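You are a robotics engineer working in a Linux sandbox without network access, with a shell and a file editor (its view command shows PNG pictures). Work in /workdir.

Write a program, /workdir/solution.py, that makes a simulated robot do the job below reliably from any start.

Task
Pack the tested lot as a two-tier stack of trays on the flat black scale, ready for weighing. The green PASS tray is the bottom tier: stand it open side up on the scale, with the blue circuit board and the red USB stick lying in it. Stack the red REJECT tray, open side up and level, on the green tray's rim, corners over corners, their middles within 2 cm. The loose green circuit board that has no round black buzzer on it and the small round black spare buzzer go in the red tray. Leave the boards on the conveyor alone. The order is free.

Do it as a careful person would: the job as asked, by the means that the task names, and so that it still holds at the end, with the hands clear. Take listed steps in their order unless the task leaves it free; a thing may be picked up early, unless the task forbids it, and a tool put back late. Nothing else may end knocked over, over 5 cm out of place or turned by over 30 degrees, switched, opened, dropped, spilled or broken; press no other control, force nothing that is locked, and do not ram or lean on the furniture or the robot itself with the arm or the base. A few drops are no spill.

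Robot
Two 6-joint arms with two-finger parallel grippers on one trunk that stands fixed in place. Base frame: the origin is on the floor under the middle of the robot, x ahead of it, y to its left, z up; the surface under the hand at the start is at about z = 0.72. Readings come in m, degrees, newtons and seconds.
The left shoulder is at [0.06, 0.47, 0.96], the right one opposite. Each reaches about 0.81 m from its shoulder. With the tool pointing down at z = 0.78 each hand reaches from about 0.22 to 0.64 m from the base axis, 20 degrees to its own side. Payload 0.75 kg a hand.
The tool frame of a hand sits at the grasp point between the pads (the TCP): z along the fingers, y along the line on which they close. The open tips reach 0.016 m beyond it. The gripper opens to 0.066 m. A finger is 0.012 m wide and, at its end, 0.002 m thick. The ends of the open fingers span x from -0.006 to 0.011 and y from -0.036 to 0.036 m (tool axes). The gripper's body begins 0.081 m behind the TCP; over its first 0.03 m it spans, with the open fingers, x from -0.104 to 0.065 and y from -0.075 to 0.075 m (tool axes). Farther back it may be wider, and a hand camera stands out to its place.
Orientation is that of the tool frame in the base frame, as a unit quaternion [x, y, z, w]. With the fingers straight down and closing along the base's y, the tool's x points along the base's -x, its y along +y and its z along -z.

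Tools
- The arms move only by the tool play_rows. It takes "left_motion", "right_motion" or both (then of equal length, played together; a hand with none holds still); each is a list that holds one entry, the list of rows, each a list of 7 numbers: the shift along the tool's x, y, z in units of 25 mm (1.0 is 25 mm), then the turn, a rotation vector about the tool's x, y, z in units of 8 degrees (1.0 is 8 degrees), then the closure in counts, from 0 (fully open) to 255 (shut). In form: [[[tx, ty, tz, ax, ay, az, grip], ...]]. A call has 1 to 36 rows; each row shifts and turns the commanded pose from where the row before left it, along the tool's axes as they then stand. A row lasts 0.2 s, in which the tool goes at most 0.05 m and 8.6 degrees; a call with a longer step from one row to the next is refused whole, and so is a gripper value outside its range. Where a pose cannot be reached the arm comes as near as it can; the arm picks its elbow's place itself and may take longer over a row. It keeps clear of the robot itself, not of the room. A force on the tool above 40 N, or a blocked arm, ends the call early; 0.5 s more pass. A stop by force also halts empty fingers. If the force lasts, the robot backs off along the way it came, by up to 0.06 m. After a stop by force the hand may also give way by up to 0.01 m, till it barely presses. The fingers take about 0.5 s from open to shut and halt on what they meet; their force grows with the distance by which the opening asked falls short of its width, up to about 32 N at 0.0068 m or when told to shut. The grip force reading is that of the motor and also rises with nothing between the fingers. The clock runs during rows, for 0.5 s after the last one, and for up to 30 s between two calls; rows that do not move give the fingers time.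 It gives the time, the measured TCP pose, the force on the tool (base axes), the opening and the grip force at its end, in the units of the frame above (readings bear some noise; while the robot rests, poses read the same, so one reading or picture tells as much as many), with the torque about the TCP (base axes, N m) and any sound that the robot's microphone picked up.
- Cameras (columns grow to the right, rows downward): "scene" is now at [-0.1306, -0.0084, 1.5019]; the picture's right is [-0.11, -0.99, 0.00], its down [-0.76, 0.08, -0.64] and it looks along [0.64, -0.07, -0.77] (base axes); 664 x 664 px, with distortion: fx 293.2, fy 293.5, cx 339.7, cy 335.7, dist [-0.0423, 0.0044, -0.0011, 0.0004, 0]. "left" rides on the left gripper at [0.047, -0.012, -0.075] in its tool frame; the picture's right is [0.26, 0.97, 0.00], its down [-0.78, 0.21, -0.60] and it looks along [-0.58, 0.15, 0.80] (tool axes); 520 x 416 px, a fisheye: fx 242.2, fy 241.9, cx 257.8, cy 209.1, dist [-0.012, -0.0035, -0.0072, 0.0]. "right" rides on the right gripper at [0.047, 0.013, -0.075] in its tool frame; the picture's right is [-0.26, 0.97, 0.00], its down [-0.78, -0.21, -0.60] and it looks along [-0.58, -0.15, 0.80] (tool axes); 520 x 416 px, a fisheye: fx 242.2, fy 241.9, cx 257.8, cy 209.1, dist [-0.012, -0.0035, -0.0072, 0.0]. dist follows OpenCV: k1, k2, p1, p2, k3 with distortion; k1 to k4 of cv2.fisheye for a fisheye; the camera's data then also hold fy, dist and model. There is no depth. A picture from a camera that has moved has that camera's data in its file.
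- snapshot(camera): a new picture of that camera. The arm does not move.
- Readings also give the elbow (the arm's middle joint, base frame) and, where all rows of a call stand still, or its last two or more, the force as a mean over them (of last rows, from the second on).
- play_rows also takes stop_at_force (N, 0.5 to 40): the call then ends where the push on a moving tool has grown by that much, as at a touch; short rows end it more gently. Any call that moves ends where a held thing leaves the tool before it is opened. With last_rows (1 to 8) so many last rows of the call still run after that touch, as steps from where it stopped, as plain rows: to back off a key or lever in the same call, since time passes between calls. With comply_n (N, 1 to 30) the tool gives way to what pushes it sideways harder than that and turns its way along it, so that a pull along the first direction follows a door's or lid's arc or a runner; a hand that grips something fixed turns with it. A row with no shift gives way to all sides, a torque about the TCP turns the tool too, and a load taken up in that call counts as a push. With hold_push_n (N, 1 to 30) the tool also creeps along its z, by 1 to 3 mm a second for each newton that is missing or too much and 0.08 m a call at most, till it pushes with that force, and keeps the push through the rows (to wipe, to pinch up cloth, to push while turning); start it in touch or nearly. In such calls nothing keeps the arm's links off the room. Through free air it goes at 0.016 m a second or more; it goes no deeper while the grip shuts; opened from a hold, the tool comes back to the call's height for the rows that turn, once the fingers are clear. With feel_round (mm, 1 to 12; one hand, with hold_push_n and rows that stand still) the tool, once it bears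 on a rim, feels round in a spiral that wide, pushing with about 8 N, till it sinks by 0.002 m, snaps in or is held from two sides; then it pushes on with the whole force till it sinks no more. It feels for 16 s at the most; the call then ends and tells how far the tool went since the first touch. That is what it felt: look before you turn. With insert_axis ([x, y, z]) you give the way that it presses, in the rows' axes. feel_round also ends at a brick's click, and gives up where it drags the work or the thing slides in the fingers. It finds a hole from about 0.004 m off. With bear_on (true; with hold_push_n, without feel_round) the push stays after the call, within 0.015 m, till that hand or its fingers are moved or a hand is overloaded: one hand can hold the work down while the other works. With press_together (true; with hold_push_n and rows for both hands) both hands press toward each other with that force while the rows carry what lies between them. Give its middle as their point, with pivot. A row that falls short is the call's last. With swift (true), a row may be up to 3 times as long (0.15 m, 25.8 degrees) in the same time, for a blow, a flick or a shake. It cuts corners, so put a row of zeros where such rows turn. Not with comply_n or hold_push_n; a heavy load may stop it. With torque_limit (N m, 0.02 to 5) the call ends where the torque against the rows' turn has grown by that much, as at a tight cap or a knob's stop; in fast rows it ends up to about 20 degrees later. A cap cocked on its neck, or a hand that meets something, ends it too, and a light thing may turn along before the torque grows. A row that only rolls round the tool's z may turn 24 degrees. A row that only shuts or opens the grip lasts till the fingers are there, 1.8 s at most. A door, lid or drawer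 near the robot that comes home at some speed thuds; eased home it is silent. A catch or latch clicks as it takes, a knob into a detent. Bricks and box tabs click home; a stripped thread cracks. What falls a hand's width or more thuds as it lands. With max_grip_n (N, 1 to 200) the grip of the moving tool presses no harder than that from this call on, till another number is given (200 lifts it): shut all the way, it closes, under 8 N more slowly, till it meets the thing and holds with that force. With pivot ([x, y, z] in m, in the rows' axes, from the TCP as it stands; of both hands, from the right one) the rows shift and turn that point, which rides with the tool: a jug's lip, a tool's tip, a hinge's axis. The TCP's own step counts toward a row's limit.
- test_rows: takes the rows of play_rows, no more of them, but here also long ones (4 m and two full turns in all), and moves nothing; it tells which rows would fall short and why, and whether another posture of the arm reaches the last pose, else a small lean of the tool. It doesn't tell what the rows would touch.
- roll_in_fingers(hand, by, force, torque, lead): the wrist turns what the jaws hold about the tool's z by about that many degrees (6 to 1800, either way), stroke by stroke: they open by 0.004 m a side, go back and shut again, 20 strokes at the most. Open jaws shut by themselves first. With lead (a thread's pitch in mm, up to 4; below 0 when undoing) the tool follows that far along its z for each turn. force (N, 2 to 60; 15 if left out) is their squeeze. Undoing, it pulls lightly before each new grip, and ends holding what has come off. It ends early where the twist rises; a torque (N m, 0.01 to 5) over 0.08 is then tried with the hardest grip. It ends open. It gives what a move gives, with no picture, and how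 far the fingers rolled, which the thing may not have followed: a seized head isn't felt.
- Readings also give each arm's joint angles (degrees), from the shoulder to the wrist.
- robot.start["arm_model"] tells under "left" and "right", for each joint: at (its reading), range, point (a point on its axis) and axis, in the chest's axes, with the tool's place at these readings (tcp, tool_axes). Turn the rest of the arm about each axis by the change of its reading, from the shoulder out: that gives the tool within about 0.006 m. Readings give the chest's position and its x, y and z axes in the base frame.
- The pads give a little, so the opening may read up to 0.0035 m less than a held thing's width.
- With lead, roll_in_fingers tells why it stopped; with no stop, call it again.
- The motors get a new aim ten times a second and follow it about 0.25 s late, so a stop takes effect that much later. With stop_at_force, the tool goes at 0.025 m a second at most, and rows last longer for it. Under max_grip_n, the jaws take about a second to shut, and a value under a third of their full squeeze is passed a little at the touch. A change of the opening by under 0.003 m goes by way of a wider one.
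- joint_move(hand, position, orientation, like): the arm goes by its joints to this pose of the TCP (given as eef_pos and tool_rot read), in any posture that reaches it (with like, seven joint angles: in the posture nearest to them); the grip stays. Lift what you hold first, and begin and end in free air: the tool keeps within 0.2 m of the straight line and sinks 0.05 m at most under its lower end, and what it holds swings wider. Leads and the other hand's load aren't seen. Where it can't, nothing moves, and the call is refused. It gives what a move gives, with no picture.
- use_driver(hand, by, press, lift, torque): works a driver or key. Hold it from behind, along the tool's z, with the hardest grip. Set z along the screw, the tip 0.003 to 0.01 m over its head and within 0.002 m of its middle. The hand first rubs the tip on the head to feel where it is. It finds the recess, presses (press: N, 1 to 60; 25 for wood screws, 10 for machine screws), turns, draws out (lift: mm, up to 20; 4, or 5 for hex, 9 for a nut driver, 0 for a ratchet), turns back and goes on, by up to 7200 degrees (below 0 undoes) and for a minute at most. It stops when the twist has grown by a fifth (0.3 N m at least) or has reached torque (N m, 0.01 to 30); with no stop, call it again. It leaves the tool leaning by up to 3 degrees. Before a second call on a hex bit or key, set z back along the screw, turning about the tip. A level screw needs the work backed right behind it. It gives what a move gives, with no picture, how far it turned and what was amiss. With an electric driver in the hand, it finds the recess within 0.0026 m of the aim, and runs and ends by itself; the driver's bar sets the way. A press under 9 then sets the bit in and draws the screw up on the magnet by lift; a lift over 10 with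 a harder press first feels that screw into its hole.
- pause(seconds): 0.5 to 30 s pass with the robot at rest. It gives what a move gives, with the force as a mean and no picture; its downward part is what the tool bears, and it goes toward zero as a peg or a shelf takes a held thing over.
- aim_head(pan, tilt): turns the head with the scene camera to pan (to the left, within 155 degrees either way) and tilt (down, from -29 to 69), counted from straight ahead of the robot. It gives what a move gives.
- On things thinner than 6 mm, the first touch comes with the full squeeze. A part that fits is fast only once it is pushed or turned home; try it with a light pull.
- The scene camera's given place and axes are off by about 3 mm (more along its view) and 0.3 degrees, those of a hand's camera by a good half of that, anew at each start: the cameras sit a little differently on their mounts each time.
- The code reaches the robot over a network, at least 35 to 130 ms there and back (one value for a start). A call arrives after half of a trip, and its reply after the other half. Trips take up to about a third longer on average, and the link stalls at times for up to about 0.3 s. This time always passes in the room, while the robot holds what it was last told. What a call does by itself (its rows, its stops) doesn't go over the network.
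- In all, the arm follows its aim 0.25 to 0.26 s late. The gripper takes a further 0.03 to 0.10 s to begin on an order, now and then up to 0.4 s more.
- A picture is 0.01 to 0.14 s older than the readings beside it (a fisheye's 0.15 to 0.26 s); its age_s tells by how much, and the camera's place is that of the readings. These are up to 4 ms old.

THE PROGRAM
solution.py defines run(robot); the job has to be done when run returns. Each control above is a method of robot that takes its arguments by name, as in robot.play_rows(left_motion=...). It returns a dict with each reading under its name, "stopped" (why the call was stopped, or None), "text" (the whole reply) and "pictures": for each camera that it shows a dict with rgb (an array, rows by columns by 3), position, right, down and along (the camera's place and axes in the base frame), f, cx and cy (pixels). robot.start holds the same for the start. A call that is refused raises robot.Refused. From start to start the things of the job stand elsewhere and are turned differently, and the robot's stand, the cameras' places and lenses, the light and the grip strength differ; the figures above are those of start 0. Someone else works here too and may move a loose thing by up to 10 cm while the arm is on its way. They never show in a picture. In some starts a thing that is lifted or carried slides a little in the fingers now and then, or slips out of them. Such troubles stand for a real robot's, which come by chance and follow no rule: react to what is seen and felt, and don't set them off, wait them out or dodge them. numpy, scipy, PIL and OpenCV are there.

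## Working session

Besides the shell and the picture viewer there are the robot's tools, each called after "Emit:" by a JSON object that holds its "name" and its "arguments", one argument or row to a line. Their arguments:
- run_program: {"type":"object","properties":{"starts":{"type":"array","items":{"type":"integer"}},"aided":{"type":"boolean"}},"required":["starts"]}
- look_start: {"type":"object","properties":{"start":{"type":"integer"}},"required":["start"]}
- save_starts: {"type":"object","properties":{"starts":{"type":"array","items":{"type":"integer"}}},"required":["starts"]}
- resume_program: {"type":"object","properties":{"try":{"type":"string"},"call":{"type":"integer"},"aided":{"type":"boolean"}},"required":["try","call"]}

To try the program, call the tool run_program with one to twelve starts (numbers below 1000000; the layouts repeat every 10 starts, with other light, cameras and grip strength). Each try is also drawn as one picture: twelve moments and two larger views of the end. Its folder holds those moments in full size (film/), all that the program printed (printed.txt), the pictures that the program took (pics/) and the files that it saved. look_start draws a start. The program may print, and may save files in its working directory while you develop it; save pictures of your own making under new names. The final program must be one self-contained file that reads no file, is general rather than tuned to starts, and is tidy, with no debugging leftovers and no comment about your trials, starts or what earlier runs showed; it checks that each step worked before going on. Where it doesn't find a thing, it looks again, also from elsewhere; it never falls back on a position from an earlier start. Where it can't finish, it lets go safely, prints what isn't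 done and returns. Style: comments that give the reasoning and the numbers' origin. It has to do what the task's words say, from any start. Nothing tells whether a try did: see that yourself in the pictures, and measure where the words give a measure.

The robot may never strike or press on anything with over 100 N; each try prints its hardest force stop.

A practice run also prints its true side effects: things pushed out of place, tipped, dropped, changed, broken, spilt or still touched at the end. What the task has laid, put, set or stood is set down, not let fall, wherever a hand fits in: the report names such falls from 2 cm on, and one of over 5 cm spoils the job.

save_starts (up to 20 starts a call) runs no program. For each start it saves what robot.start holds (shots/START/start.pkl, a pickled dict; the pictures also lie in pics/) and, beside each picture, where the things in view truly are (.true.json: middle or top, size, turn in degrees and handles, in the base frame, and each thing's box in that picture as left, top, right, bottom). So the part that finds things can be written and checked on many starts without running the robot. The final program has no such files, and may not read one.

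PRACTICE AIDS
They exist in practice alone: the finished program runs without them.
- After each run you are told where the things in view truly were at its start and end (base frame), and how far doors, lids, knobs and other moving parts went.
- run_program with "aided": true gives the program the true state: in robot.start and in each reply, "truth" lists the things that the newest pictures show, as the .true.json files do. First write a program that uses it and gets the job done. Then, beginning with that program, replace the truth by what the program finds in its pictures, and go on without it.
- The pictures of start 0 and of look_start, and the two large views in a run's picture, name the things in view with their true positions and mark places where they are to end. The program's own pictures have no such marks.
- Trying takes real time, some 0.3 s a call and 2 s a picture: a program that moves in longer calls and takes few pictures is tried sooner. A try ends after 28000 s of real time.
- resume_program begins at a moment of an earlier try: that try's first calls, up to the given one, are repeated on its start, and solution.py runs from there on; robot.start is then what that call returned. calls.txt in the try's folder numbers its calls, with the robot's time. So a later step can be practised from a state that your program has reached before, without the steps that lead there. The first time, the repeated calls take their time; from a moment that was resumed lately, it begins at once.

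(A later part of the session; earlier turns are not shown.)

Emit:
{"name": "run_program", "arguments": {
  "starts": [93,94,97,64,100,101,102,103,104,105],
  "aided": true
}}

```text
start 93: the program ran to its end; ended at 471 s after 238 calls; force stops 0; side effects: none; picture: runs/025_start93/film.png
truly, at the start (base frame, m): pass tray middle [0.294, 0.219, 0.737], turned 76.0 degrees; kitchen scale pan top [0.378, 0.023, 0.738], turned -90.0 degrees; circuit board middle [0.45, 0.228, 0.727], turned 155.0 degrees; pass tray top [0.294, 0.219, 0.723], turned 76.0 degrees; usb stick middle [0.375, -0.301, 0.724], turned 65.0 degrees; reject tray middle [0.3, -0.158, 0.737], turned -90.0 degrees; circuit board without a buzzer middle [0.392, 0.421, 0.726], turned -134.0 degrees; reject tray top [0.3, -0.158, 0.723], turned -90.0 degrees; black stop button middle [0.55, 0.28, 0.779], slid to -0.0 (shut 0.0, open 0.005); green start button middle [0.55, 0.34, 0.779], slid to -0.0 (shut 0.0, open 0.005); kitchen scale tare button middle [0.274, -0.032, 0.739], slid to -0.0 (shut 0.0, open 0.002); station selector middle [0.55, 0.405, 0.784], turned to 60.0 degrees (shut 0.0, open 120.0); kitchen scale middle [0.36, 0.023, 0.729], turned -90.0 degrees; red emergency stop middle [0.645, 0.285, 0.799], slid to 0.0 (shut 0.0, open 0.008); speed dial middle [0.55, 0.475, 0.784], turned to 60.0 degrees (shut 0.0, open 120.0); left switch lead middle [0.724, 0.217, 0.853]
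truly, at the end (base frame, m): pass tray middle [0.372, 0.018, 0.755], turned 94.0 degrees; kitchen scale pan top [0.378, 0.023, 0.738], turned -90.0 degrees; pass tray top [0.372, 0.018, 0.741], turned 94.0 degrees; reject tray middle [0.373, 0.019, 0.79], turned -86.0 degrees; circuit board without a buzzer middle [0.371, 0.035, 0.783], turned -176.0 degrees; reject tray top [0.373, 0.019, 0.776], turned -86.0 degrees; spare buzzer middle [0.405, -0.025, 0.782], turned -40.0 degrees; speed dial middle [0.55, 0.475, 0.784], turned to 60.0 degrees (shut 0.0, open 120.0); station selector middle [0.55, 0.405, 0.784], turned to 60.0 degrees (shut 0.0, open 120.0); direction switch middle [0.55, 0.545, 0.784], turned to 90.0 degrees (shut 0.0, open 90.0); green start button middle [0.55, 0.34, 0.779], slid to -0.0 (shut 0.0, open 0.005); black stop button middle [0.55, 0.28, 0.779], slid to -0.0 (shut 0.0, open 0.005); kitchen scale tare button middle [0.274, -0.032, 0.739], slid to -0.0 (shut 0.0, open 0.002); red emergency stop middle [0.645, 0.285, 0.799], slid to 0.0 (shut 0.0, open 0.008); blue spot switch middle [0.645, 0.615, 0.784], turned to 90.0 degrees (shut 0.0, open 90.0)
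truly, parts that move: black stop button slides from 0 (shut) to 5 (open) mm: -0 at the start, -0 to -0 on the way, -0 at the end; green start button slides from 0 (shut) to 5 (open) mm: -0 at the start, -0 to -0 on the way, -0 at the end; kitchen scale tare button slides from 0 (shut) to 2 (open) mm: -0 at the start, -0 to -0 on the way, -0 at the end; station selector turns from 0 (shut) to 120 (open) degrees: 60 at the start, 60 to 60 on the way, 60 at the end; red emergency stop slides from 0 (shut) to 8 (open) mm: 0 at the start, 0 to 0 on the way, 0 at the end; speed dial turns from 0 (shut) to 120 (open) degrees: 60 at the start, 60 to 60 on the way, 60 at the end; direction switch turns from 0 (shut) to 90 (open) degrees: 90 at the start, 90 to 90 on the way, 90 at the end; main switch turns from 0 (shut) to 90 (open) degrees: 90 at the start, 90 to 90 on the way, 90 at the end
Trying again, as a move was stopped in row 11 (left hand): the held thing left the tool; the commanded pose is now the measured one.

start 94: the program ran to its end; ended at 486 s after 236 calls; force stops 0; side effects: none; picture: runs/025_start94/film.png
truly, at the start (base frame, m): pass tray middle [0.38, 0.154, 0.737], turned -90.0 degrees; kitchen scale pan top [0.428, -0.046, 0.738], turned -90.0 degrees; circuit board middle [0.495, 0.171, 0.727], turned 0.0 degrees; pass tray top [0.38, 0.154, 0.723], turned -90.0 degrees; usb stick middle [0.571, -0.342, 0.724], turned 155.0 degrees; reject tray middle [0.36, -0.314, 0.737], turned -90.0 degrees; circuit board without a buzzer middle [0.414, 0.321, 0.726], turned 144.0 degrees; reject tray top [0.36, -0.314, 0.723], turned -90.0 degrees; spare buzzer middle [0.55, -0.109, 0.725], turned -87.0 degrees; kitchen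 scale tare button middle [0.324, -0.101, 0.739], slid to -0.0 (shut 0.0, open 0.002); kitchen scale middle [0.41, -0.046, 0.729], turned -90.0 degrees; black stop button middle [0.6, 0.33, 0.779], slid to -0.0 (shut 0.0, open 0.005); green start button middle [0.6, 0.39, 0.779], slid to -0.0 (shut 0.0, open 0.005); red emergency stop middle [0.695, 0.335, 0.799], slid to 0.0 (shut 0.0, open 0.008); number five board carrier middle [0.63, 0.004, 0.733], turned 0.0 degrees; station selector middle [0.6, 0.455, 0.784], turned to 60.0 degrees (shut 0.0, open 120.0)
truly, at the end (base frame, m): pass tray middle [0.43, -0.048, 0.755], turned -89.0 degrees; kitchen scale pan top [0.428, -0.046, 0.738], turned -90.0 degrees; pass tray top [0.43, -0.048, 0.741], turned -89.0 degrees; reject tray middle [0.434, -0.058, 0.79], turned -92.0 degrees; circuit board without a buzzer middle [0.434, -0.051, 0.783], turned -3.0 degrees; reject tray top [0.434, -0.058, 0.776], turned -92.0 degrees; spare buzzer middle [0.456, -0.113, 0.782], turned 154.0 degrees; kitchen scale tare button middle [0.324, -0.101, 0.739], slid to -0.0 (shut 0.0, open 0.002); station selector middle [0.6, 0.455, 0.784], turned to 60.0 degrees (shut 0.0, open 120.0); green start button middle [0.6, 0.39, 0.779], slid to -0.0 (shut 0.0, open 0.005); speed dial middle [0.6, 0.525, 0.784], turned to 60.0 degrees (shut 0.0, open 120.0); black stop button middle [0.6, 0.33, 0.779], slid to -0.0 (shut 0.0, open 0.005); direction switch middle [0.6, 0.595, 0.784], turned to 90.0 degrees (shut 0.0, open 90.0); kitchen scale middle [0.41, -0.046, 0.729], turned -90.0 degrees
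truly, parts that move: kitchen scale tare button slides from 0 (shut) to 2 (open) mm: -0 at the start, -0 to -0 on the way, -0 at the end; black stop button slides from 0 (shut) to 5 (open) mm: -0 at the start, -0 to -0 on the way, -0 at the end; green start button slides from 0 (shut) to 5 (open) mm: -0 at the start, -0 to -0 on the way, -0 at the end; red emergency stop slides from 0 (shut) to 8 (open) mm: 0 at the start, 0 to 0 on the way, 0 at the end; station selector turns from 0 (shut) to 120 (open) degrees: 60 at the start, 60 to 60 on the way, 60 at the end; speed dial turns from 0 (shut) to 120 (open) degrees: 60 at the start, 60 to 60 on the way, 60 at the end; direction switch turns from 0 (shut) to 90 (open) degrees: 90 at the start, 90 to 90 on the way, 90 at the end
Trying again, as the fingers missed the blue board.

start 97: the program ran to its end; ended at 420 s after 219 calls; force stops 0; side effects: none; picture: runs/025_start97/film.png
truly, at the start (base frame, m): pass tray middle [0.363, 0.213, 0.737], turned -174.0 degrees; kitchen scale pan top [0.378, -0.116, 0.738], turned -90.0 degrees; circuit board middle [0.468, 0.099, 0.727], turned 90.0 degrees; pass tray top [0.363, 0.213, 0.723], turned -174.0 degrees; usb stick middle [0.514, -0.249, 0.724], turned -29.0 degrees; reject tray middle [0.346, -0.367, 0.737], turned -90.0 degrees; circuit board without a buzzer middle [0.368, 0.357, 0.726], turned 174.0 degrees; reject tray top [0.346, -0.367, 0.723], turned -90.0 degrees; spare buzzer middle [0.462, -0.26, 0.725], turned 29.0 degrees; black stop button middle [0.55, 0.28, 0.779], slid to -0.0 (shut 0.0, open 0.005); kitchen scale tare button middle [0.274, -0.171, 0.739], slid to -0.0 (shut 0.0, open 0.002); kitchen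 scale middle [0.36, -0.116, 0.729], turned -90.0 degrees; green start button middle [0.55, 0.34, 0.779], slid to -0.0 (shut 0.0, open 0.005); red emergency stop middle [0.645, 0.285, 0.799], slid to 0.0 (shut 0.0, open 0.008); station selector middle [0.55, 0.405, 0.784], turned to 60.0 degrees (shut 0.0, open 120.0); left switch lead middle [0.724, 0.217, 0.853]
truly, at the end (base frame, m): pass tray middle [0.369, -0.113, 0.755], turned 89.0 degrees; kitchen scale pan top [0.378, -0.116, 0.738], turned -90.0 degrees; pass tray top [0.369, -0.113, 0.741], turned 89.0 degrees; reject tray middle [0.368, -0.112, 0.79], turned 90.0 degrees; circuit board without a buzzer middle [0.37, -0.107, 0.783], turned 180.0 degrees; reject tray top [0.368, -0.112, 0.776], turned 90.0 degrees; spare buzzer middle [0.338, -0.163, 0.782], turned 59.0 degrees; station selector middle [0.55, 0.405, 0.784], turned to 60.0 degrees (shut 0.0, open 120.0); kitchen scale tare button middle [0.274, -0.171, 0.739], slid to -0.0 (shut 0.0, open 0.002); speed dial middle [0.55, 0.475, 0.784], turned to 60.0 degrees (shut 0.0, open 120.0); green start button middle [0.55, 0.34, 0.779], slid to -0.0 (shut 0.0, open 0.005); direction switch middle [0.55, 0.545, 0.784], turned to 90.0 degrees (shut 0.0, open 90.0); black stop button middle [0.55, 0.28, 0.779], slid to -0.0 (shut 0.0, open 0.005); kitchen scale middle [0.36, -0.116, 0.729], turned -90.0 degrees; red emergency stop middle [0.645, 0.285, 0.799], slid to 0.0 (shut 0.0, open 0.008); blue spot switch middle [0.645, 0.615, 0.784], turned to 90.0 degrees (shut 0.0, open 90.0)
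truly, parts that move: black stop button slides from 0 (shut) to 5 (open) mm: -0 at the start, -0 to -0 on the way, -0 at the end; kitchen scale tare button slides from 0 (shut) to 2 (open) mm: -0 at the start, -0 to -0 on the way, -0 at the end; green start button slides from 0 (shut) to 5 (open) mm: -0 at the start, -0 to -0 on the way, -0 at the end; red emergency stop slides from 0 (shut) to 8 (open) mm: 0 at the start, 0 to 0 on the way, 0 at the end; station selector turns from 0 (shut) to 120 (open) degrees: 60 at the start, 60 to 60 on the way, 60 at the end; speed dial turns from 0 (shut) to 120 (open) degrees: 60 at the start, 60 to 60 on the way, 60 at the end; direction switch turns from 0 (shut) to 90 (open) degrees: 90 at the start, 90 to 90 on the way, 90 at the end; right near clamp jaw slides from 0 (shut) to 60 (open) mm: 0.3 at the start, 0.3 to 0.3 on the way, 0.3 at the end

start 64: the program ran to its end; ended at 508 s after 245 calls; force stops 0; side effects: none; picture: runs/025_start64/film.png
truly, at the start (base frame, m): pass tray middle [0.38, 0.154, 0.737], turned -90.0 degrees; kitchen scale pan top [0.428, -0.046, 0.738], turned -90.0 degrees; circuit board middle [0.495, 0.171, 0.727], turned 0.0 degrees; pass tray top [0.38, 0.154, 0.723], turned -90.0 degrees; usb stick middle [0.571, -0.342, 0.724], turned 155.0 degrees; reject tray middle [0.36, -0.314, 0.737], turned -90.0 degrees; circuit board without a buzzer middle [0.414, 0.321, 0.726], turned 144.0 degrees; reject tray top [0.36, -0.314, 0.723], turned -90.0 degrees; spare buzzer middle [0.55, -0.109, 0.725], turned -87.0 degrees; kitchen scale tare button middle [0.324, -0.101, 0.739], slid to -0.0 (shut 0.0, open 0.002); kitchen scale middle [0.41, -0.046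, 0.729], turned -90.0 degrees; black stop button middle [0.6, 0.33, 0.779], slid to -0.0 (shut 0.0, open 0.005); green start button middle [0.6, 0.39, 0.779], slid to -0.0 (shut 0.0, open 0.005); red emergency stop middle [0.695, 0.335, 0.799], slid to 0.0 (shut 0.0, open 0.008); station selector middle [0.6, 0.455, 0.784], turned to 60.0 degrees (shut 0.0, open 120.0); left switch lead middle [0.774, 0.267, 0.853]
truly, at the end (base frame, m): pass tray middle [0.421, -0.054, 0.755], turned -89.0 degrees; kitchen scale pan top [0.428, -0.046, 0.738], turned -90.0 degrees; pass tray top [0.421, -0.054, 0.741], turned -89.0 degrees; reject tray middle [0.421, -0.054, 0.79], turned -89.0 degrees; circuit board without a buzzer middle [0.421, -0.043, 0.783], turned 180.0 degrees; reject tray top [0.421, -0.054, 0.776], turned -89.0 degrees; spare buzzer middle [0.45, -0.104, 0.782], turned 129.0 degrees; kitchen scale tare button middle [0.324, -0.101, 0.739], slid to -0.0 (shut 0.0, open 0.002); station selector middle [0.6, 0.455, 0.784], turned to 60.0 degrees (shut 0.0, open 120.0); green start button middle [0.6, 0.39, 0.779], slid to -0.0 (shut 0.0, open 0.005); speed dial middle [0.6, 0.525, 0.784], turned to 60.0 degrees (shut 0.0, open 120.0); black stop button middle [0.6, 0.33, 0.779], slid to -0.0 (shut 0.0, open 0.005); direction switch middle [0.6, 0.595, 0.784], turned to 90.0 degrees (shut 0.0, open 90.0); kitchen scale middle [0.41, -0.046, 0.729], turned -90.0 degrees
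truly, parts that move: kitchen scale tare button slides from 0 (shut) to 2 (open) mm: -0 at the start, -0 to -0 on the way, -0 at the end; black stop button slides from 0 (shut) to 5 (open) mm: -0 at the start, -0 to -0 on the way, -0 at the end; green start button slides from 0 (shut) to 5 (open) mm: -0 at the start, -0 to -0 on the way, -0 at the end; red emergency stop slides from 0 (shut) to 8 (open) mm: 0 at the start, 0 to 0 on the way, 0 at the end; station selector turns from 0 (shut) to 120 (open) degrees: 60 at the start, 60 to 60 on the way, 60 at the end; speed dial turns from 0 (shut) to 120 (open) degrees: 60 at the start, 60 to 60 on the way, 60 at the end; direction switch turns from 0 (shut) to 90 (open) degrees: 90 at the start, 90 to 90 on the way, 90 at the end; main switch turns from 0 (shut) to 90 (open) degrees: 90 at the start, 90 to 90 on the way, 90 at the end

start 100: the program ran to its end; ended at 435 s after 236 calls; force stops 0; side effects: none; picture: runs/025_start100/film.png
truly, at the start (base frame, m): pass tray middle [0.38, 0.102, 0.737], turned -90.0 degrees; kitchen scale pan top [0.428, -0.098, 0.738], turned -90.0 degrees; circuit board middle [0.546, 0.141, 0.727], turned -89.0 degrees; pass tray top [0.38, 0.102, 0.723], turned -90.0 degrees; usb stick middle [0.474, -0.226, 0.724], turned 5.0 degrees; reject tray middle [0.378, -0.402, 0.737], turned -90.0 degrees; circuit board without a buzzer middle [0.337, 0.368, 0.726], turned -82.0 degrees; reject tray top [0.378, -0.402, 0.723], turned -90.0 degrees; kitchen scale tare button middle [0.324, -0.153, 0.739], slid to -0.0 (shut 0.0, open 0.002); kitchen scale middle [0.41, -0.098, 0.729], turned -90.0 degrees; black stop button middle [0.6, 0.33,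 0.779], slid to -0.0 (shut 0.0, open 0.005); number five board carrier middle [0.63, -0.048, 0.733], turned 0.0 degrees; green start button middle [0.6, 0.39, 0.779], slid to -0.0 (shut 0.0, open 0.005)
truly, at the end (base frame, m): pass tray middle [0.422, -0.095, 0.755], turned -88.0 degrees; kitchen scale pan top [0.428, -0.098, 0.738], turned -90.0 degrees; pass tray top [0.422, -0.095, 0.741], turned -88.0 degrees; reject tray middle [0.423, -0.095, 0.79], turned 92.0 degrees; circuit board without a buzzer middle [0.425, -0.084, 0.783], turned 1.0 degrees; reject tray top [0.423, -0.095, 0.776], turned 92.0 degrees; spare buzzer middle [0.452, -0.141, 0.782], turned -70.0 degrees; kitchen scale tare button middle [0.324, -0.153, 0.739], slid to -0.0 (shut 0.0, open 0.002); station selector middle [0.6, 0.455, 0.784], turned to 60.0 degrees (shut 0.0, open 120.0); green start button middle [0.6, 0.39, 0.779], slid to -0.0 (shut 0.0, open 0.005); speed dial middle [0.6, 0.525, 0.784], turned to 60.0 degrees (shut 0.0, open 120.0); black stop button middle [0.6, 0.33, 0.779], slid to -0.0 (shut 0.0, open 0.005); direction switch middle [0.6, 0.595, 0.784], turned to 90.0 degrees (shut 0.0, open 90.0); kitchen scale middle [0.41, -0.098, 0.729], turned -90.0 degrees; red emergency stop middle [0.695, 0.335, 0.799], slid to 0.0 (shut 0.0, open 0.008)
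truly, parts that move: kitchen scale tare button slides from 0 (shut) to 2 (open) mm: -0 at the start, -0 to -0 on the way, -0 at the end; black stop button slides from 0 (shut) to 5 (open) mm: -0 at the start, -0 to -0 on the way, -0 at the end; green start button slides from 0 (shut) to 5 (open) mm: -0 at the start, -0 to -0 on the way, -0 at the end; station selector turns from 0 (shut) to 120 (open) degrees: 60 at the start, 60 to 60 on the way, 60 at the end; speed dial turns from 0 (shut) to 120 (open) degrees: 60 at the start, 60 to 60 on the way, 60 at the end; direction switch turns from 0 (shut) to 90 (open) degrees: 90 at the start, 90 to 90 on the way, 90 at the end; main switch turns from 0 (shut) to 90 (open) degrees: 90 at the start, 90 to 90 on the way, 90 at the end; red emergency stop slides from 0 (shut) to 8 (open) mm: 0 at the start, 0 to 0 on the way, 0 at the end

start 101: the program ran to its end; ended at 446 s after 211 calls; force stops 0; side effects: none; picture: runs/025_start101/film.png
truly, at the start (base frame, m): pass tray middle [0.354, 0.275, 0.737], turned -91.0 degrees; kitchen scale pan top [0.428, 0.056, 0.738], turned -90.0 degrees; circuit board middle [0.486, 0.192, 0.727], turned 86.0 degrees; pass tray top [0.354, 0.275, 0.723], turned -91.0 degrees; usb stick middle [0.46, -0.325, 0.724], turned -70.0 degrees; reject tray middle [0.35, -0.175, 0.737], turned -90.0 degrees; circuit board without a buzzer middle [0.341, 0.479, 0.726], turned 156.0 degrees; reject tray top [0.35, -0.175, 0.723], turned -90.0 degrees; kitchen scale tare button middle [0.324, 0.001, 0.739], slid to -0.0 (shut 0.0, open 0.002); black stop button middle [0.6, 0.33, 0.779], slid to -0.0 (shut 0.0, open 0.005); green start button middle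 [0.6, 0.39, 0.779], slid to -0.0 (shut 0.0, open 0.005); kitchen scale middle [0.41, 0.056, 0.729], turned -90.0 degrees; station selector middle [0.6, 0.455, 0.784], turned to 60.0 degrees (shut 0.0, open 120.0); red emergency stop middle [0.695, 0.335, 0.799], slid to 0.0 (shut 0.0, open 0.008); number five board carrier middle [0.63, 0.106, 0.733], turned 0.0 degrees; speed dial middle [0.6, 0.525, 0.784], turned to 60.0 degrees (shut 0.0, open 120.0)
truly, at the end (base frame, m): pass tray middle [0.419, 0.054, 0.755], turned -90.0 degrees; kitchen scale pan top [0.428, 0.056, 0.738], turned -90.0 degrees; pass tray top [0.419, 0.054, 0.741], turned -90.0 degrees; reject tray middle [0.419, 0.054, 0.79], turned -90.0 degrees; circuit board without a buzzer middle [0.418, 0.064, 0.783], turned 180.0 degrees; reject tray top [0.419, 0.054, 0.776], turned -90.0 degrees; spare buzzer middle [0.393, 0.006, 0.782], turned -18.0 degrees; station selector middle [0.6, 0.455, 0.784], turned to 60.0 degrees (shut 0.0, open 120.0); green start button middle [0.6, 0.39, 0.779], slid to -0.0 (shut 0.0, open 0.005); speed dial middle [0.6, 0.525, 0.784], turned to 60.0 degrees (shut 0.0, open 120.0); black stop button middle [0.6, 0.33, 0.779], slid to -0.0 (shut 0.0, open 0.005); direction switch middle [0.6, 0.595, 0.784], turned to 90.0 degrees (shut 0.0, open 90.0)
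truly, parts that move: kitchen scale tare button slides from 0 (shut) to 2 (open) mm: -0 at the start, -0 to -0 on the way, -0 at the end; black stop button slides from 0 (shut) to 5 (open) mm: -0 at the start, -0 to -0 on the way, -0 at the end; green start button slides from 0 (shut) to 5 (open) mm: -0 at the start, -0 to -0 on the way, -0 at the end; station selector turns from 0 (shut) to 120 (open) degrees: 60 at the start, 60 to 60 on the way, 60 at the end; red emergency stop slides from 0 (shut) to 8 (open) mm: 0 at the start, 0 to 0 on the way, 0 at the end; speed dial turns from 0 (shut) to 120 (open) degrees: 60 at the start, 60 to 60 on the way, 60 at the end; direction switch turns from 0 (shut) to 90 (open) degrees: 90 at the start, 90 to 90 on the way, 90 at the end; main switch turns from 0 (shut) to 90 (open) degrees: 90 at the start, 90 to 90 on the way, 90 at the end

start 102: the program ran to its end; ended at 331 s after 166 calls; force stops 0; side effects: none; picture: runs/025_start102/film.png
truly, at the start (base frame, m): pass tray middle [0.294, 0.134, 0.737], turned -89.0 degrees; kitchen scale pan top [0.378, -0.082, 0.738], turned -90.0 degrees; circuit board middle [0.457, 0.101, 0.727], turned 148.0 degrees; pass tray top [0.294, 0.134, 0.723], turned -89.0 degrees; usb stick middle [0.575, -0.283, 0.724], turned -105.0 degrees; reject tray middle [0.365, -0.406, 0.737], turned -90.0 degrees; circuit board without a buzzer middle [0.407, 0.346, 0.726], turned -90.0 degrees; reject tray top [0.365, -0.406, 0.723], turned -90.0 degrees; kitchen scale tare button middle [0.274, -0.137, 0.739], slid to -0.0 (shut 0.0, open 0.002); kitchen scale middle [0.36, -0.082, 0.729], turned -90.0 degrees; right switch lead middle [0.724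, -0.283, 0.853]; right cylinder cable middle [0.732, -0.241, 0.851]; black stop button middle [0.55, 0.28, 0.779], slid to -0.0 (shut 0.0, open 0.005); right fibre loop middle [0.74, -0.34, 0.829]; number five board carrier middle [0.58, -0.032, 0.733], turned 0.0 degrees; right near clamp jaw middle [0.789, -0.265, 0.87], slid to 0.0003 (shut 0.0, open 0.06)
truly, at the end (base frame, m): pass tray middle [0.368, -0.076, 0.755], turned -90.0 degrees; kitchen scale pan top [0.378, -0.082, 0.738], turned -90.0 degrees; circuit board middle [0.457, 0.101, 0.727], turned 148.0 degrees; pass tray top [0.368, -0.076, 0.741], turned -90.0 degrees; usb stick middle [0.575, -0.283, 0.724], turned -105.0 degrees; reject tray middle [0.365, -0.406, 0.737], turned -90.0 degrees; circuit board without a buzzer middle [0.407, 0.346, 0.726], turned -90.0 degrees; reject tray top [0.365, -0.406, 0.723], turned -90.0 degrees; station selector middle [0.55, 0.405, 0.784], turned to 60.0 degrees (shut 0.0, open 120.0); speed dial middle [0.55, 0.475, 0.784], turned to 60.0 degrees (shut 0.0, open 120.0); kitchen scale tare button middle [0.274, -0.137, 0.739], slid to -0.0 (shut 0.0, open 0.002); green start button middle [0.55, 0.34, 0.779], slid to -0.0 (shut 0.0, open 0.005); direction switch middle [0.55, 0.545, 0.784], turned to 90.0 degrees (shut 0.0, open 90.0); black stop button middle [0.55, 0.28, 0.779], slid to -0.0 (shut 0.0, open 0.005); kitchen scale middle [0.36, -0.082, 0.729], turned -90.0 degrees; red emergency stop middle [0.645, 0.285, 0.799], slid to 0.0 (shut 0.0, open 0.008)
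truly, parts that move: kitchen scale tare button slides from 0 (shut) to 2 (open) mm: -0 at the start, -0 to -0 on the way, -0 at the end; black stop button slides from 0 (shut) to 5 (open) mm: -0 at the start, -0 to -0 on the way, -0 at the end; right near clamp jaw slides from 0 (shut) to 60 (open) mm: 0.3 at the start, 0.3 to 0.3 on the way, 0.3 at the end; speed dial turns from 0 (shut) to 120 (open) degrees: 60 at the start, 60 to 60 on the way, 60 at the end; station selector turns from 0 (shut) to 120 (open) degrees: 60 at the start, 60 to 60 on the way, 60 at the end; direction switch turns from 0 (shut) to 90 (open) degrees: 90 at the start, 90 to 90 on the way, 90 at the end; green start button slides from 0 (shut) to 5 (open) mm: -0 at the start, -0 to -0 on the way, -0 at the end; main switch turns from 0 (shut) to 90 (open) degrees: 90 at the start, 90 to 90 on the way, 90 at the end
Trying again, as a move was stopped in row 19 (left hand): the held thing left the tool; the commanded pose is now the measured one.
Not done: putting the green tray on the scale.
Not done: putting the USB stick in the green tray.
Not done: putting the blue board in the green tray.
Not done: putting the red tray on the green tray.
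Not done: putting the buzzer in the red tray.
Not done: putting the green board in the red tray.

start 103: the program ran to its end; ended at 449 s after 250 calls; force stops 0; side effects: none; picture: runs/025_start103/film.png
truly, at the start (base frame, m): pass tray middle [0.294, 0.219, 0.737], turned 76.0 degrees; kitchen scale pan top [0.378, 0.023, 0.738], turned -90.0 degrees; circuit board middle [0.45, 0.228, 0.727], turned 155.0 degrees; pass tray top [0.294, 0.219, 0.723], turned 76.0 degrees; usb stick middle [0.375, -0.301, 0.724], turned 65.0 degrees; reject tray middle [0.3, -0.158, 0.737], turned -90.0 degrees; circuit board without a buzzer middle [0.392, 0.421, 0.726], turned -134.0 degrees; reject tray top [0.3, -0.158, 0.723], turned -90.0 degrees; spare buzzer middle [0.562, -0.117, 0.725], turned 47.0 degrees; black stop button middle [0.55, 0.28, 0.779], slid to -0.0 (shut 0.0, open 0.005); green start button middle [0.55, 0.34, 0.779], slid to -0.0 (shut 0.0, open 0.005); station selector middle [0.55, 0.405, 0.784], turned to 60.0 degrees (shut 0.0, open 120.0); kitchen scale middle [0.36, 0.023, 0.729], turned -90.0 degrees; red emergency stop middle [0.645, 0.285, 0.799], slid to 0.0 (shut 0.0, open 0.008); kitchen scale tare button middle [0.274, -0.032, 0.739], slid to -0.0 (shut 0.0, open 0.002); speed dial middle [0.55, 0.475, 0.784], turned to 60.0 degrees (shut 0.0, open 120.0)
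truly, at the end (base frame, m): pass tray middle [0.375, 0.02, 0.755], turned 91.0 degrees; kitchen scale pan top [0.378, 0.023, 0.738], turned -90.0 degrees; pass tray top [0.375, 0.02, 0.741], turned 91.0 degrees; reject tray middle [0.375, 0.015, 0.79], turned -89.0 degrees; circuit board without a buzzer middle [0.377, 0.026, 0.783], turned -179.0 degrees; reject tray top [0.375, 0.015, 0.776], turned -89.0 degrees; spare buzzer middle [0.399, -0.036, 0.782], turned 17.0 degrees; speed dial middle [0.55, 0.475, 0.784], turned to 60.0 degrees (shut 0.0, open 120.0); station selector middle [0.55, 0.405, 0.784], turned to 60.0 degrees (shut 0.0, open 120.0); direction switch middle [0.55, 0.545, 0.784], turned to 90.0 degrees (shut 0.0, open 90.0); green start button middle [0.55, 0.34, 0.779], slid to -0.0 (shut 0.0, open 0.005); black stop button middle [0.55, 0.28, 0.779], slid to -0.0 (shut 0.0, open 0.005); kitchen scale tare button middle [0.274, -0.032, 0.739], slid to -0.0 (shut 0.0, open 0.002); red emergency stop middle [0.645, 0.285, 0.799], slid to 0.0 (shut 0.0, open 0.008); blue spot switch middle [0.645, 0.615, 0.784], turned to 90.0 degrees (shut 0.0, open 90.0)
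truly, parts that move: black stop button slides from 0 (shut) to 5 (open) mm: -0 at the start, -0 to -0 on the way, -0 at the end; green start button slides from 0 (shut) to 5 (open) mm: -0 at the start, -0 to -0 on the way, -0 at the end; station selector turns from 0 (shut) to 120 (open) degrees: 60 at the start, 60 to 60 on the way, 60 at the end; red emergency stop slides from 0 (shut) to 8 (open) mm: 0 at the start, 0 to 0 on the way, 0 at the end; kitchen scale tare button slides from 0 (shut) to 2 (open) mm: -0 at the start, -0 to -0 on the way, -0 at the end; speed dial turns from 0 (shut) to 120 (open) degrees: 60 at the start, 60 to 60 on the way, 60 at the end; direction switch turns from 0 (shut) to 90 (open) degrees: 90 at the start, 90 to 90 on the way, 90 at the end; main switch turns from 0 (shut) to 90 (open) degrees: 90 at the start, 90 to 90 on the way, 90 at the end

start 104: the program ran to its end; ended at 637 s after 295 calls; force stops 0; side effects: none; picture: runs/025_start104/film.png
truly, at the start (base frame, m): pass tray middle [0.38, 0.154, 0.737], turned -90.0 degrees; kitchen scale pan top [0.428, -0.046, 0.738], turned -90.0 degrees; circuit board middle [0.495, 0.171, 0.727], turned 0.0 degrees; pass tray top [0.38, 0.154, 0.723], turned -90.0 degrees; usb stick middle [0.571, -0.342, 0.724], turned 155.0 degrees; reject tray middle [0.36, -0.314, 0.737], turned -90.0 degrees; circuit board without a buzzer middle [0.414, 0.321, 0.726], turned 144.0 degrees; reject tray top [0.36, -0.314, 0.723], turned -90.0 degrees; spare buzzer middle [0.55, -0.109, 0.725], turned -87.0 degrees; kitchen scale tare button middle [0.324, -0.101, 0.739], slid to -0.0 (shut 0.0, open 0.002); kitchen scale middle [0.41, -0.046, 0.729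], turned -90.0 degrees; number five board carrier middle [0.63, 0.004, 0.733], turned 0.0 degrees; black stop button middle [0.6, 0.33, 0.779], slid to -0.0 (shut 0.0, open 0.005); right switch lead middle [0.774, -0.233, 0.853]; right cylinder cable middle [0.782, -0.191, 0.851]
truly, at the end (base frame, m): pass tray middle [0.421, -0.05, 0.755], turned -90.0 degrees; kitchen scale pan top [0.428, -0.046, 0.738], turned -90.0 degrees; pass tray top [0.421, -0.05, 0.741], turned -90.0 degrees; reject tray middle [0.423, -0.047, 0.79], turned -91.0 degrees; circuit board without a buzzer middle [0.424, -0.025, 0.783], turned 178.0 degrees; reject tray top [0.423, -0.047, 0.776], turned -91.0 degrees; spare buzzer middle [0.458, -0.101, 0.782], turned 158.0 degrees; kitchen scale tare button middle [0.324, -0.101, 0.739], slid to -0.0 (shut 0.0, open 0.002); station selector middle [0.6, 0.455, 0.784], turned to 60.0 degrees (shut 0.0, open 120.0); green start button middle [0.6, 0.39, 0.779], slid to -0.0 (shut 0.0, open 0.005); speed dial middle [0.6, 0.525, 0.784], turned to 60.0 degrees (shut 0.0, open 120.0); black stop button middle [0.6, 0.33, 0.779], slid to -0.0 (shut 0.0, open 0.005); direction switch middle [0.6, 0.595, 0.784], turned to 90.0 degrees (shut 0.0, open 90.0); kitchen scale middle [0.41, -0.046, 0.729], turned -90.0 degrees
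truly, parts that move: kitchen scale tare button slides from 0 (shut) to 2 (open) mm: -0 at the start, -0 to -0 on the way, -0 at the end; black stop button slides from 0 (shut) to 5 (open) mm: -0 at the start, -0 to -0 on the way, -0 at the end; station selector turns from 0 (shut) to 120 (open) degrees: 60 at the start, 60 to 60 on the way, 60 at the end; green start button slides from 0 (shut) to 5 (open) mm: -0 at the start, -0 to -0 on the way, -0 at the end; speed dial turns from 0 (shut) to 120 (open) degrees: 60 at the start, 60 to 60 on the way, 60 at the end; direction switch turns from 0 (shut) to 90 (open) degrees: 90 at the start, 90 to 90 on the way, 90 at the end; red emergency stop slides from 0 (shut) to 8 (open) mm: 0 at the start, 0 to 0 on the way, 0 at the end; right near clamp jaw slides from 0 (shut) to 60 (open) mm: 0.3 at the start, 0.3 to 0.3 on the way, 0.3 at the end
Trying again, as a move was stopped in row 12 (left hand): the held thing left the tool; the commanded pose is now the measured one.
Trying again, as the fingers missed the buzzer.
Trying again, as the buzzer does not lie still.

start 105: the program ran to its end; ended at 511 s after 249 calls; force stops 0; side effects: none; picture: runs/025_start105/film.png
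truly, at the start (base frame, m): pass tray middle [0.304, 0.098, 0.737], turned -175.0 degrees; kitchen scale pan top [0.378, -0.09, 0.738], turned -90.0 degrees; circuit board middle [0.526, 0.157, 0.727], turned 90.0 degrees; pass tray top [0.304, 0.098, 0.723], turned -175.0 degrees; usb stick middle [0.496, -0.336, 0.724], turned -40.0 degrees; reject tray middle [0.331, -0.336, 0.737], turned -90.0 degrees; circuit board without a buzzer middle [0.305, 0.235, 0.726], turned -52.0 degrees; reject tray top [0.331, -0.336, 0.723], turned -90.0 degrees; spare buzzer middle [0.45, -0.24, 0.725], turned 177.0 degrees; kitchen scale middle [0.36, -0.09, 0.729], turned -90.0 degrees; kitchen scale tare button middle [0.274, -0.145, 0.739], slid to -0.0 (shut 0.0, open 0.002); black stop button middle [0.55, 0.33, 0.779], slid to -0.0 (shut 0.0, open 0.005); number five board carrier middle [0.58, -0.04, 0.733], turned 0.0 degrees; left second amplifier lead middle [0.741, 0.133, 0.846]; green start button middle [0.55, 0.39, 0.779], slid to -0.0 (shut 0.0, open 0.005); red emergency stop middle [0.645, 0.335, 0.799], slid to 0.0 (shut 0.0, open 0.008)
truly, at the end (base frame, m): pass tray middle [0.371, -0.077, 0.755], turned 89.0 degrees; kitchen scale pan top [0.378, -0.09, 0.738], turned -90.0 degrees; pass tray top [0.371, -0.077, 0.741], turned 89.0 degrees; reject tray middle [0.372, -0.078, 0.79], turned 89.0 degrees; circuit board without a buzzer middle [0.371, -0.07, 0.783], turned -2.0 degrees; reject tray top [0.372, -0.078, 0.776], turned 89.0 degrees; spare buzzer middle [0.344, -0.13, 0.782], turned -154.0 degrees; station selector middle [0.55, 0.455, 0.784], turned to 60.0 degrees (shut 0.0, open 120.0); green start button middle [0.55, 0.39, 0.779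], slid to -0.0 (shut 0.0, open 0.005); kitchen scale tare button middle [0.274, -0.145, 0.739], slid to -0.0 (shut 0.0, open 0.002); speed dial middle [0.55, 0.525, 0.784], turned to 60.0 degrees (shut 0.0, open 120.0); black stop button middle [0.55, 0.33, 0.779], slid to -0.0 (shut 0.0, open 0.005); kitchen scale middle [0.36, -0.09, 0.729], turned -90.0 degrees; main switch middle [0.55, 0.665, 0.784], turned to 90.0 degrees (shut 0.0, open 90.0); red emergency stop middle [0.645, 0.335, 0.799], slid to 0.0 (shut 0.0, open 0.008)
truly, parts that move: kitchen scale tare button slides from 0 (shut) to 2 (open) mm: -0 at the start, -0 to -0 on the way, -0 at the end; black stop button slides from 0 (shut) to 5 (open) mm: -0 at the start, -0 to -0 on the way, -0 at the end; green start button slides from 0 (shut) to 5 (open) mm: -0 at the start, -0 to -0 on the way, -0 at the end; red emergency stop slides from 0 (shut) to 8 (open) mm: 0 at the start, 0 to 0 on the way, 0 at the end; station selector turns from 0 (shut) to 120 (open) degrees: 60 at the start, 60 to 60 on the way, 60 at the end; speed dial turns from 0 (shut) to 120 (open) degrees: 60 at the start, 60 to 60 on the way, 60 at the end; direction switch turns from 0 (shut) to 90 (open) degrees: 90 at the start, 90 to 90 on the way, 90 at the end; right near clamp jaw slides from 0 (shut) to 60 (open) mm: 0.3 at the start, 0.3 to 0.3 on the way, 0.3 at the end
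Trying again, as a move was stopped in row 11 (right hand): the held thing left the tool; the commanded pose is now the measured one.
```

```bash
cd /workdir && cut -c1-190 runs/025_start102/log.txt | head -48
```

```text
[6] survey scale[4 2 0 0] green tray[3 1 0 0] red tray[ 2  1  0 -1] blue board[-1  2  0  0] green board[ 2 -2  0 -1] USB stick[6 6 0 0] buzzer[ 569 -169  720]
[6] PLAN green tray left lean -0 [78.5 -1.  29. ] spot [-12.   0.]
[9] see left green tray True  0.83 1.00 [0.6 0.7] err [3.2 1.4 0.  0.1 0. ] shift [7.1 6.8 1.7] [ 2.3  0.5 -2.9]
[13]   refit green tray 1.00 50 [ 1.3 -0.3  0.5  0.1  0.2  0.4] err [4.5 1.1 0.5 0.4 0.3]
[17] picked green tray gap 1.9
[18] STOPPED stopped in row 19 (left hand): the held thing left the tool; the commanded pose is now the measured one
[18] TROUBLE a move was stopped in row 19 (left hand): the held thing left the tool; the commanded pose is now the measured one
[24] survey scale[4 2 0 0] green tray[ 19 -48   0  -1] red tray[ 2  1  0 -1] blue board[-1  2  0  0] green board[ 2 -2  0 -1] USB stick[6 6 0 0] buzzer[ 569 -169  720]
[29] SOUGHT green tray None [-0.4  4.9  2.1 -1.2  1.4] true tilt 0 z [0.738, 0.773]
[29] PLAN green tray right lean -0 [ 1.  58.5 29. ] spot [-12.   0.]
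[31] see right green tray True ASTRAY 0.86 1.00 [0.6 0.7] err [-1.   4.3  0.3 -1.3  0. ] shift [0. 0. 0.] [0. 0. 0.]
[35]   refit green tray 0.99 83 [ 2.8  0.1 -0.9  1.9 -0.1 -0.2] err [ 1.8  4.4 -0.7 -1.5  1.9]
[39] picked green tray gap 2.2
[41]   refit green tray 1.00 22 [-2.2 18.9 22.3  0.4  0.3 -0.2] err [ 3.8  3.1 -1.4 -1.5  0.7]
[52] touch right over -2.3 hand-goal [ 1.   1.3 -1.9  0.4 -0.3 -0.2] deficits [-1.6 -1.   0.  -0.8 -0.4  0.4  2.5  4.8]
[54] LAID green tray None seat  true [ 16.   2.  18. -89.] tilt 0
[57] survey scale[-16   2   0   0] green tray[ 7  1  0 -1] red tray[ 2  0  0 -1] blue board[-1  3  0  0] green board[ 2 -2  0  0] USB stick[6 6 0 1] buzzer[  4   1   0 -52]
[57] PLAN green tray right lean -0 [ 1.  58.5 29. ] spot [-12.   0.]
[59] see right green tray True  0.88 1.00 [0.7 0.6] err [ 7.3  0.7  0.  -0.7  0. ] shift [ 6.2 -4.3 -0.3] [-0.5  0.2  0.5]
[63]   refit green tray 0.99 83 [ 0.1 -0.9 -0.9  0.9  0.4 -0.2] err [ 7.4 -0.2 -0.9 -1.   1. ]
[67] picked green tray gap 2.1
[69]   refit green tray 1.00 25 [ 3.7 -0.  -1.2  1.   0.3 -0. ] err [10.6 -0.8 -1.1 -0.5  0.9]
[79] touch right over -0.7 hand-goal [-0.1 -0.1 -0.5 -0.1  0.   0.2] deficits [-0.6 -0.5  0.1  0.6 -0.6  0.8  2.9]
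[81] LAID green tray None seat  true [-11.   1.  38. -90.] tilt 1
[84] survey scale[3 2 0 0] green tray[5 0 0 0] red tray[ 2  1  0 -1] blue board[-1  2  0  0] green board[ 2 -2  0 -1] USB stick[6 6 0 1] buzzer[  4   1   0 -52]
[84] PLAN green tray right lean -0 [ 1.  58.5 29. ] spot [-12.   0.]
[86] see right green tray True  0.85 1.00 [0.6 0.6] err [ 4.6  0.5 -0.  -0.5  0. ] shift [ 3.7 -3.3 -0.1] [-0.8  0.2  0.9]
[90]   refit green tray 1.00 84 [-0.1 -0.2 -0.5  0.5  0.2 -0.1] err [ 4.6  0.3 -0.5 -0.5  0.6]
[94] picked green tray gap 2.1
[96]   refit green tray 1.00 27 [ 3.8  0.3 -1.2  0.5  0.3  0.1] err [ 8.9 -0.6 -1.1 -0.1  0.9]
[106] touch right over -1.7 hand-goal [-0.  -0.1 -1.5 -0.3  0.2 -0.1] deficits [ 3.8 -2.  -1.9 -1.3 -2.1 -0.5  1.3]
[108] LAID green tray None seat  true [ 13.   5.  40. -90.] tilt 0
[111] survey scale[-16   3   0   0] green tray[5 1 0 0] red tray[ 2  0  0 -1] blue board[-1  2  0  0] green board[ 2 -2  0  0] USB stick[6 6 0 2] buzzer[  4   1   0 -52]
[111] PLAN green tray right lean -0 [ 1.  58.5 29. ] spot [-12.   0.]
[113] see right green tray True  0.85 1.00 [0.5 0.6] err [ 5.   1.   0.  -0.1  0. ] shift [ 4.2 -2.6 -0. ] [-0.7  0.2  0.9]
[117]   refit green tray 0.98 81 [ 0.2  0.3 -0.9  1.4  0.1  0. ] err [ 5.2  1.3 -0.9 -0.1  1.4]
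[121] picked green tray gap 2.1
[123]   refit green tray 1.00 24 [ 4.   0.1 -0.9  0.6  0.3  0.1] err [ 9.   0.6 -1.1 -0.5  0.9]
[133] touch right over -1.5 hand-goal [-1.2  0.9 -1.1  0.   0.4  0.2] deficits [ 0.1 -1.8 -1.4 -1.8 -1.9  0.1  1.5]
[135] LAID green tray None seat  true [ -6.   3.  43. -89.] tilt 0
[138] survey scale[3 3 0 0] green tray[ 5  0  0 -1] red tray[ 2  1  0 -1] blue board[-1  2  0  0] green board[ 2 -2  0 -1] USB stick[6 6 0 2] buzzer[  4   0   0 -52]
[138] PLAN green tray right lean -0 [ 1.  58.5 29. ] spot [-12.   0.]
[140] see right green tray True  0.81 1.00 [0.5 0.7] err [ 4.9  0.3 -0.  -0.5  0. ] shift [ 4.  -3.7  0.8] [-0.7  0.2  0.8]
[144]   refit green tray 1.00 84 [ 1.  -0.4  0.3  0.8  0.2 -0.2] err [ 5.9 -0.1  0.3 -0.7  0.8]
[148] picked green tray gap 2.0
[150]   refit green tray 1.00 25 [ 4.   0.  -1.5  0.7  0.4 -0.1] err [ 8.6  0.  -0.4  0.3  0.8]
[161] touch right over -0.6 hand-goal [-0.1  3.3 -0.1  0.5 -0.2  0.1] deficits [-0.9  0.6  1.5  1.3  0.8  1.3  3.5  5.8]
[163] LAID green tray None seat  true [ 12.   2.  35. -90.] tilt 0
```

```bash
cd /workdir && for s in 94 103; do echo == $s; cut -c1-170 runs/025_start$s/log.txt | sed -n '/picked red tray/,$p' | grep -vE "refit (buzzer|green board|red tray)|see .* (buzzer|green board|blue|USB)|survey|stands"; done
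```

```text
== 94
[139] picked red tray gap 2.5
[141] see left green tray True  0.92 1.00 [0.5 0.9] err [ 7.9  5.3 -0.  -0.9  0. ] shift [ 9.   7.9 -5.3] [ 0.6 -1.2 -3.7]
[143]    stack off [-6.7  6.4 19.9 -1.4  0.7  0.8] true [-6.  7. 16.  1.  0.] 3
[145]    stack off [ 0.1  1.6 18.2  0.1  0.1  0. ] true [ 1.  1. 15.  0.  0.] 2
[147]    stack off [-0.3  0.6 11.6  0.4 -0.1 -0.3] true [ 0.  0.  9. -1.  0.] 2
[154] touch right over 0.9 hand-goal [ 1.8  1.6  0.9  0.4 -0.7  0.2] deficits [-1.5  0.1  0.3  1.8  2.4  4.4]
[155]    stack off [ 1.8  1.3  1.4  0.1 -0.6  0.1] true [3. 2. 0. 0. 0.] 1
[160]    stack off [ 2.7  2.1 -0.4 -0.1  0.1  0.1] true [3. 2. 0. 0. 0.] 0
[160] STACKED [ 2.1 -2.7 35.   0.1  0. ] true [-1.9  3.  35.   0. ] tilt 0
[165] SOUGHT buzzer None [ 9.5  2.2  0.  87.   0. ] true tilt 0 z [0.72, 0.73]
[165] PLAN buzzer right lean 28 [-0.  -6.6 17.9] spot [-50. -27.]
[167] see right red tray True  0.81 1.00 [0.5 0.8] err [ 8.   4.9 -0.  -0.1  0. ] shift [ 6.7  3.2 11.5] [ 5.4  2.4 -2.6]
[170] PLAN buzzer right lean 21 [-0.  -4.8 17.8] spot [-50. -27.]
[183] touch right over 8.6 hand-goal [ 1.5  0.6  8.5  0.3 -0.5 -0.1] deficits [0.6 3.  1.4 2.6 4.6]
[184] picked buzzer gap 11.8
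[193] touch right over 11.3 hand-goal [ 2.1  1.5 11.4  0.3 -0.6 -0.2] deficits [-0.2  2.4  4.9  7. ]
[197] TRUE MOVE reject tray [  2. -12.   0.] tilt 0
[197] see right red tray True  0.95 1.00 [0.5 0.7] err [ 8.2  3.7 -0.   3.6  0. ] shift [ 8.9  3.2 11.2] [5.2 2.6 0.8]
[197] LAID buzzer red tray seat [-55.2 -24.2   3.  -30.    0. ] true [54.2 23.9  4.  66. ] tilt 0
[199] PLAN green board left lean -21 [-16.7 -24.2  22.1] spot [7.1 0. ]
[201] see left red tray True  0.94 1.00 [0.5 0.6] err [ 8.1  4.1 -0.   0.7  0. ] shift [ 6.3  6.2 -4.1] [ 1.3 -1.7 -2.1]
[218] touch left over -1.1 hand-goal [ 2.  -0.7 -0.9 -0.3 -0.4  0.6] deficits [-0.2  1.   1.   1.3  0.3  0.8  0.6  2.9  5.1]
[219] picked green board gap 4.4
[229] touch left over 6.6 hand-goal [ 0.2 -0.2  5.1 -0.3 -0.4 -0.4] deficits [ 0.3 -1.7 -0.2  2.1]
[234] see left red tray True  0.94 1.00 [0.5 0.6] err [ 8.8  4.9 -0.   0.7  0. ] shift [ 7.1  7.1 -4.4] [ 1.1 -1.6 -2. ]
[234] LAID green board red tray seat [ 7.   0.2  3.  -0.7  0. ] true [-7.  -0.2  4.  -1. ] tilt 0
[236] END cpu 76 t 485.9 | green tray [ 20.  -2.  18. -89.] tilt 0 | USB stick [46.   1.2  4.  89. ] tilt 0 | blue board [-16.    1.3   4.   -1. ] tilt 0 | red tray [10.1
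== 103
[133] picked red tray gap 2.1
[135] see left green tray True  0.88 1.00 [0.5 0.9] err [ 3.2 -1.6 -0.   0.8  0. ] shift [ 0.5  0.1 -7.1] [ 3.4 -1.6 -3.6]
[137]    stack off [ 1.6 -4.2 20.4 -0.4  0.3 -0.1] true [ 1. -4. 20.  0.  0.] 1
[139]    stack off [-1.2 -0.9 14.2 -0.7  0.2  0.1] true [-1. -1. 14.  1.  0.] 1
[141]    stack off [-0.   0.1 10.9 -0.1 -0.1  0.4] true [ 0.  0. 10.  1.  0.] 1
[149] touch right over 0.4 hand-goal [ 2.   3.   0.4  0.7 -0.4 -0.1] deficits [-1.   4.2  1.8  4.3  1.9  3.5  5.4]
[150]    stack off [ 2.   3.2  2.4  0.6 -0.2  0. ] true [1. 1. 0. 1. 0.] 1
[153]   refit green tray 1.00 59 [ 0.8  1.6  0.  -0.  -0.   0. ] err [ 3.  -1.  -0.   0.8  0. ]
[156]    stack off [ 0.3 -1.6 17.  -0.4 -0.3  0.2] true [ 0. -2. 16.  1.  0.] 1
[158]    stack off [-1.6 -1.3 10.8  0.2  0.1 -0.1] true [-2. -1.  9.  0.  0.] 1
[164] touch right over 1.2 hand-goal [-0.2 -0.6  1.1 -0.2  0.  -0. ] deficits [-0.2  0.4 -1.1  0.3  1.4]
[165]    stack off [-1.3 -2.   1.4 -0.1  0.2 -0.1] true [-2. -2.  0.  0.  0.] 1
[170]    stack off [-0.9 -1.6 -0.6 -0.1 -0.2  0. ] true [-1. -2.  0.  0.  0.] 0
[170] STACKED [-1.6  0.9 35.   0.   0. ] true [-2.  1. 35.  0.] tilt 0
[172] PLAN buzzer right lean 21 [-4.8  0.  17.8] spot [-50. -27.]
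[174] see right red tray True  0.98 1.00 [0.5 0.7] err [ 1.  -1.3 -0.   0.4  0. ] shift [ 0.9  5.6 -0.6] [-0.7 -2.3 -1.4]
[186] touch right over 7.2 hand-goal [ 1.7  1.6  7.8  0.1 -0.5 -0.1] deficits [-1.2  1.3  0.8  2.   4.4]
[187] picked buzzer gap 11.5
[202] touch right over -7.2 hand-goal [ 1.1 -0.9 -7.4 -0.2  0.1  0. ] deficits [-0.4 -1.2 -0.8 -0.3  0.3  1.   0.7 -1.1  1.3  3.7]
[207] see right red tray True  0.95 1.00 [0.5 0.7] err [ 2.6 -4.8 -0.  -0.3  0. ] shift [ 2.5  2.5 -0.9] [-0.9 -2.5 -1.3]
[207] LAID buzzer red tray seat [-52.1 -24.6   3.   60.    0. ] true [ 51.4  24.1   4.  -74. ] tilt 0
[209] PLAN green board left lean -0 [ -1.  -24.2  21. ] spot [10.2  0. ]
[211] see left red tray True  0.85 1.00 [0.6 0.7] err [ 1.5 -2.  -0.  -0.3  0. ] shift [ 6.2  0.2 -0.5] [ 3.5 -2.5 -2.9]
[214] PLAN green board left lean -0 [ -1.  -24.2  21. ] spot [10.3  0. ]
[230] touch left over 1.2 hand-goal [ 3.4 -0.5  1.6 -0.1 -0.8  0. ] deficits [0.1 0.7 1.5 1.5 1.2 0.5 2.4 4.7]
[231] picked green board gap 4.4
[243] touch left over 0.1 hand-goal [0.2 0.4 0.4 0.1 0.  0.1] deficits [-1.  -2.1 -1.   0.6  0.1  2.1  4.1]
[248] see left red tray True  0.94 1.00 [0.6 0.6] err [ 4.3 -4.  -0.  -0.2  0. ] shift [ 9.2 -1.9 -1.2] [ 3.6 -2.5 -2.8]
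[248] LAID green board red tray seat [11.4 -2.4  3.   0.4  0. ] true [-11.    2.2   4.    0. ] tilt 0
[250] END cpu 72 t 449.3 | green tray [ 15.  -3.  18. -89.] tilt 0 | USB stick [-41.2  -9.3   4.  -89. ] tilt 0 | blue board [21.  -0.4  4.   0. ] tilt 0 | red tray [-5. 
```

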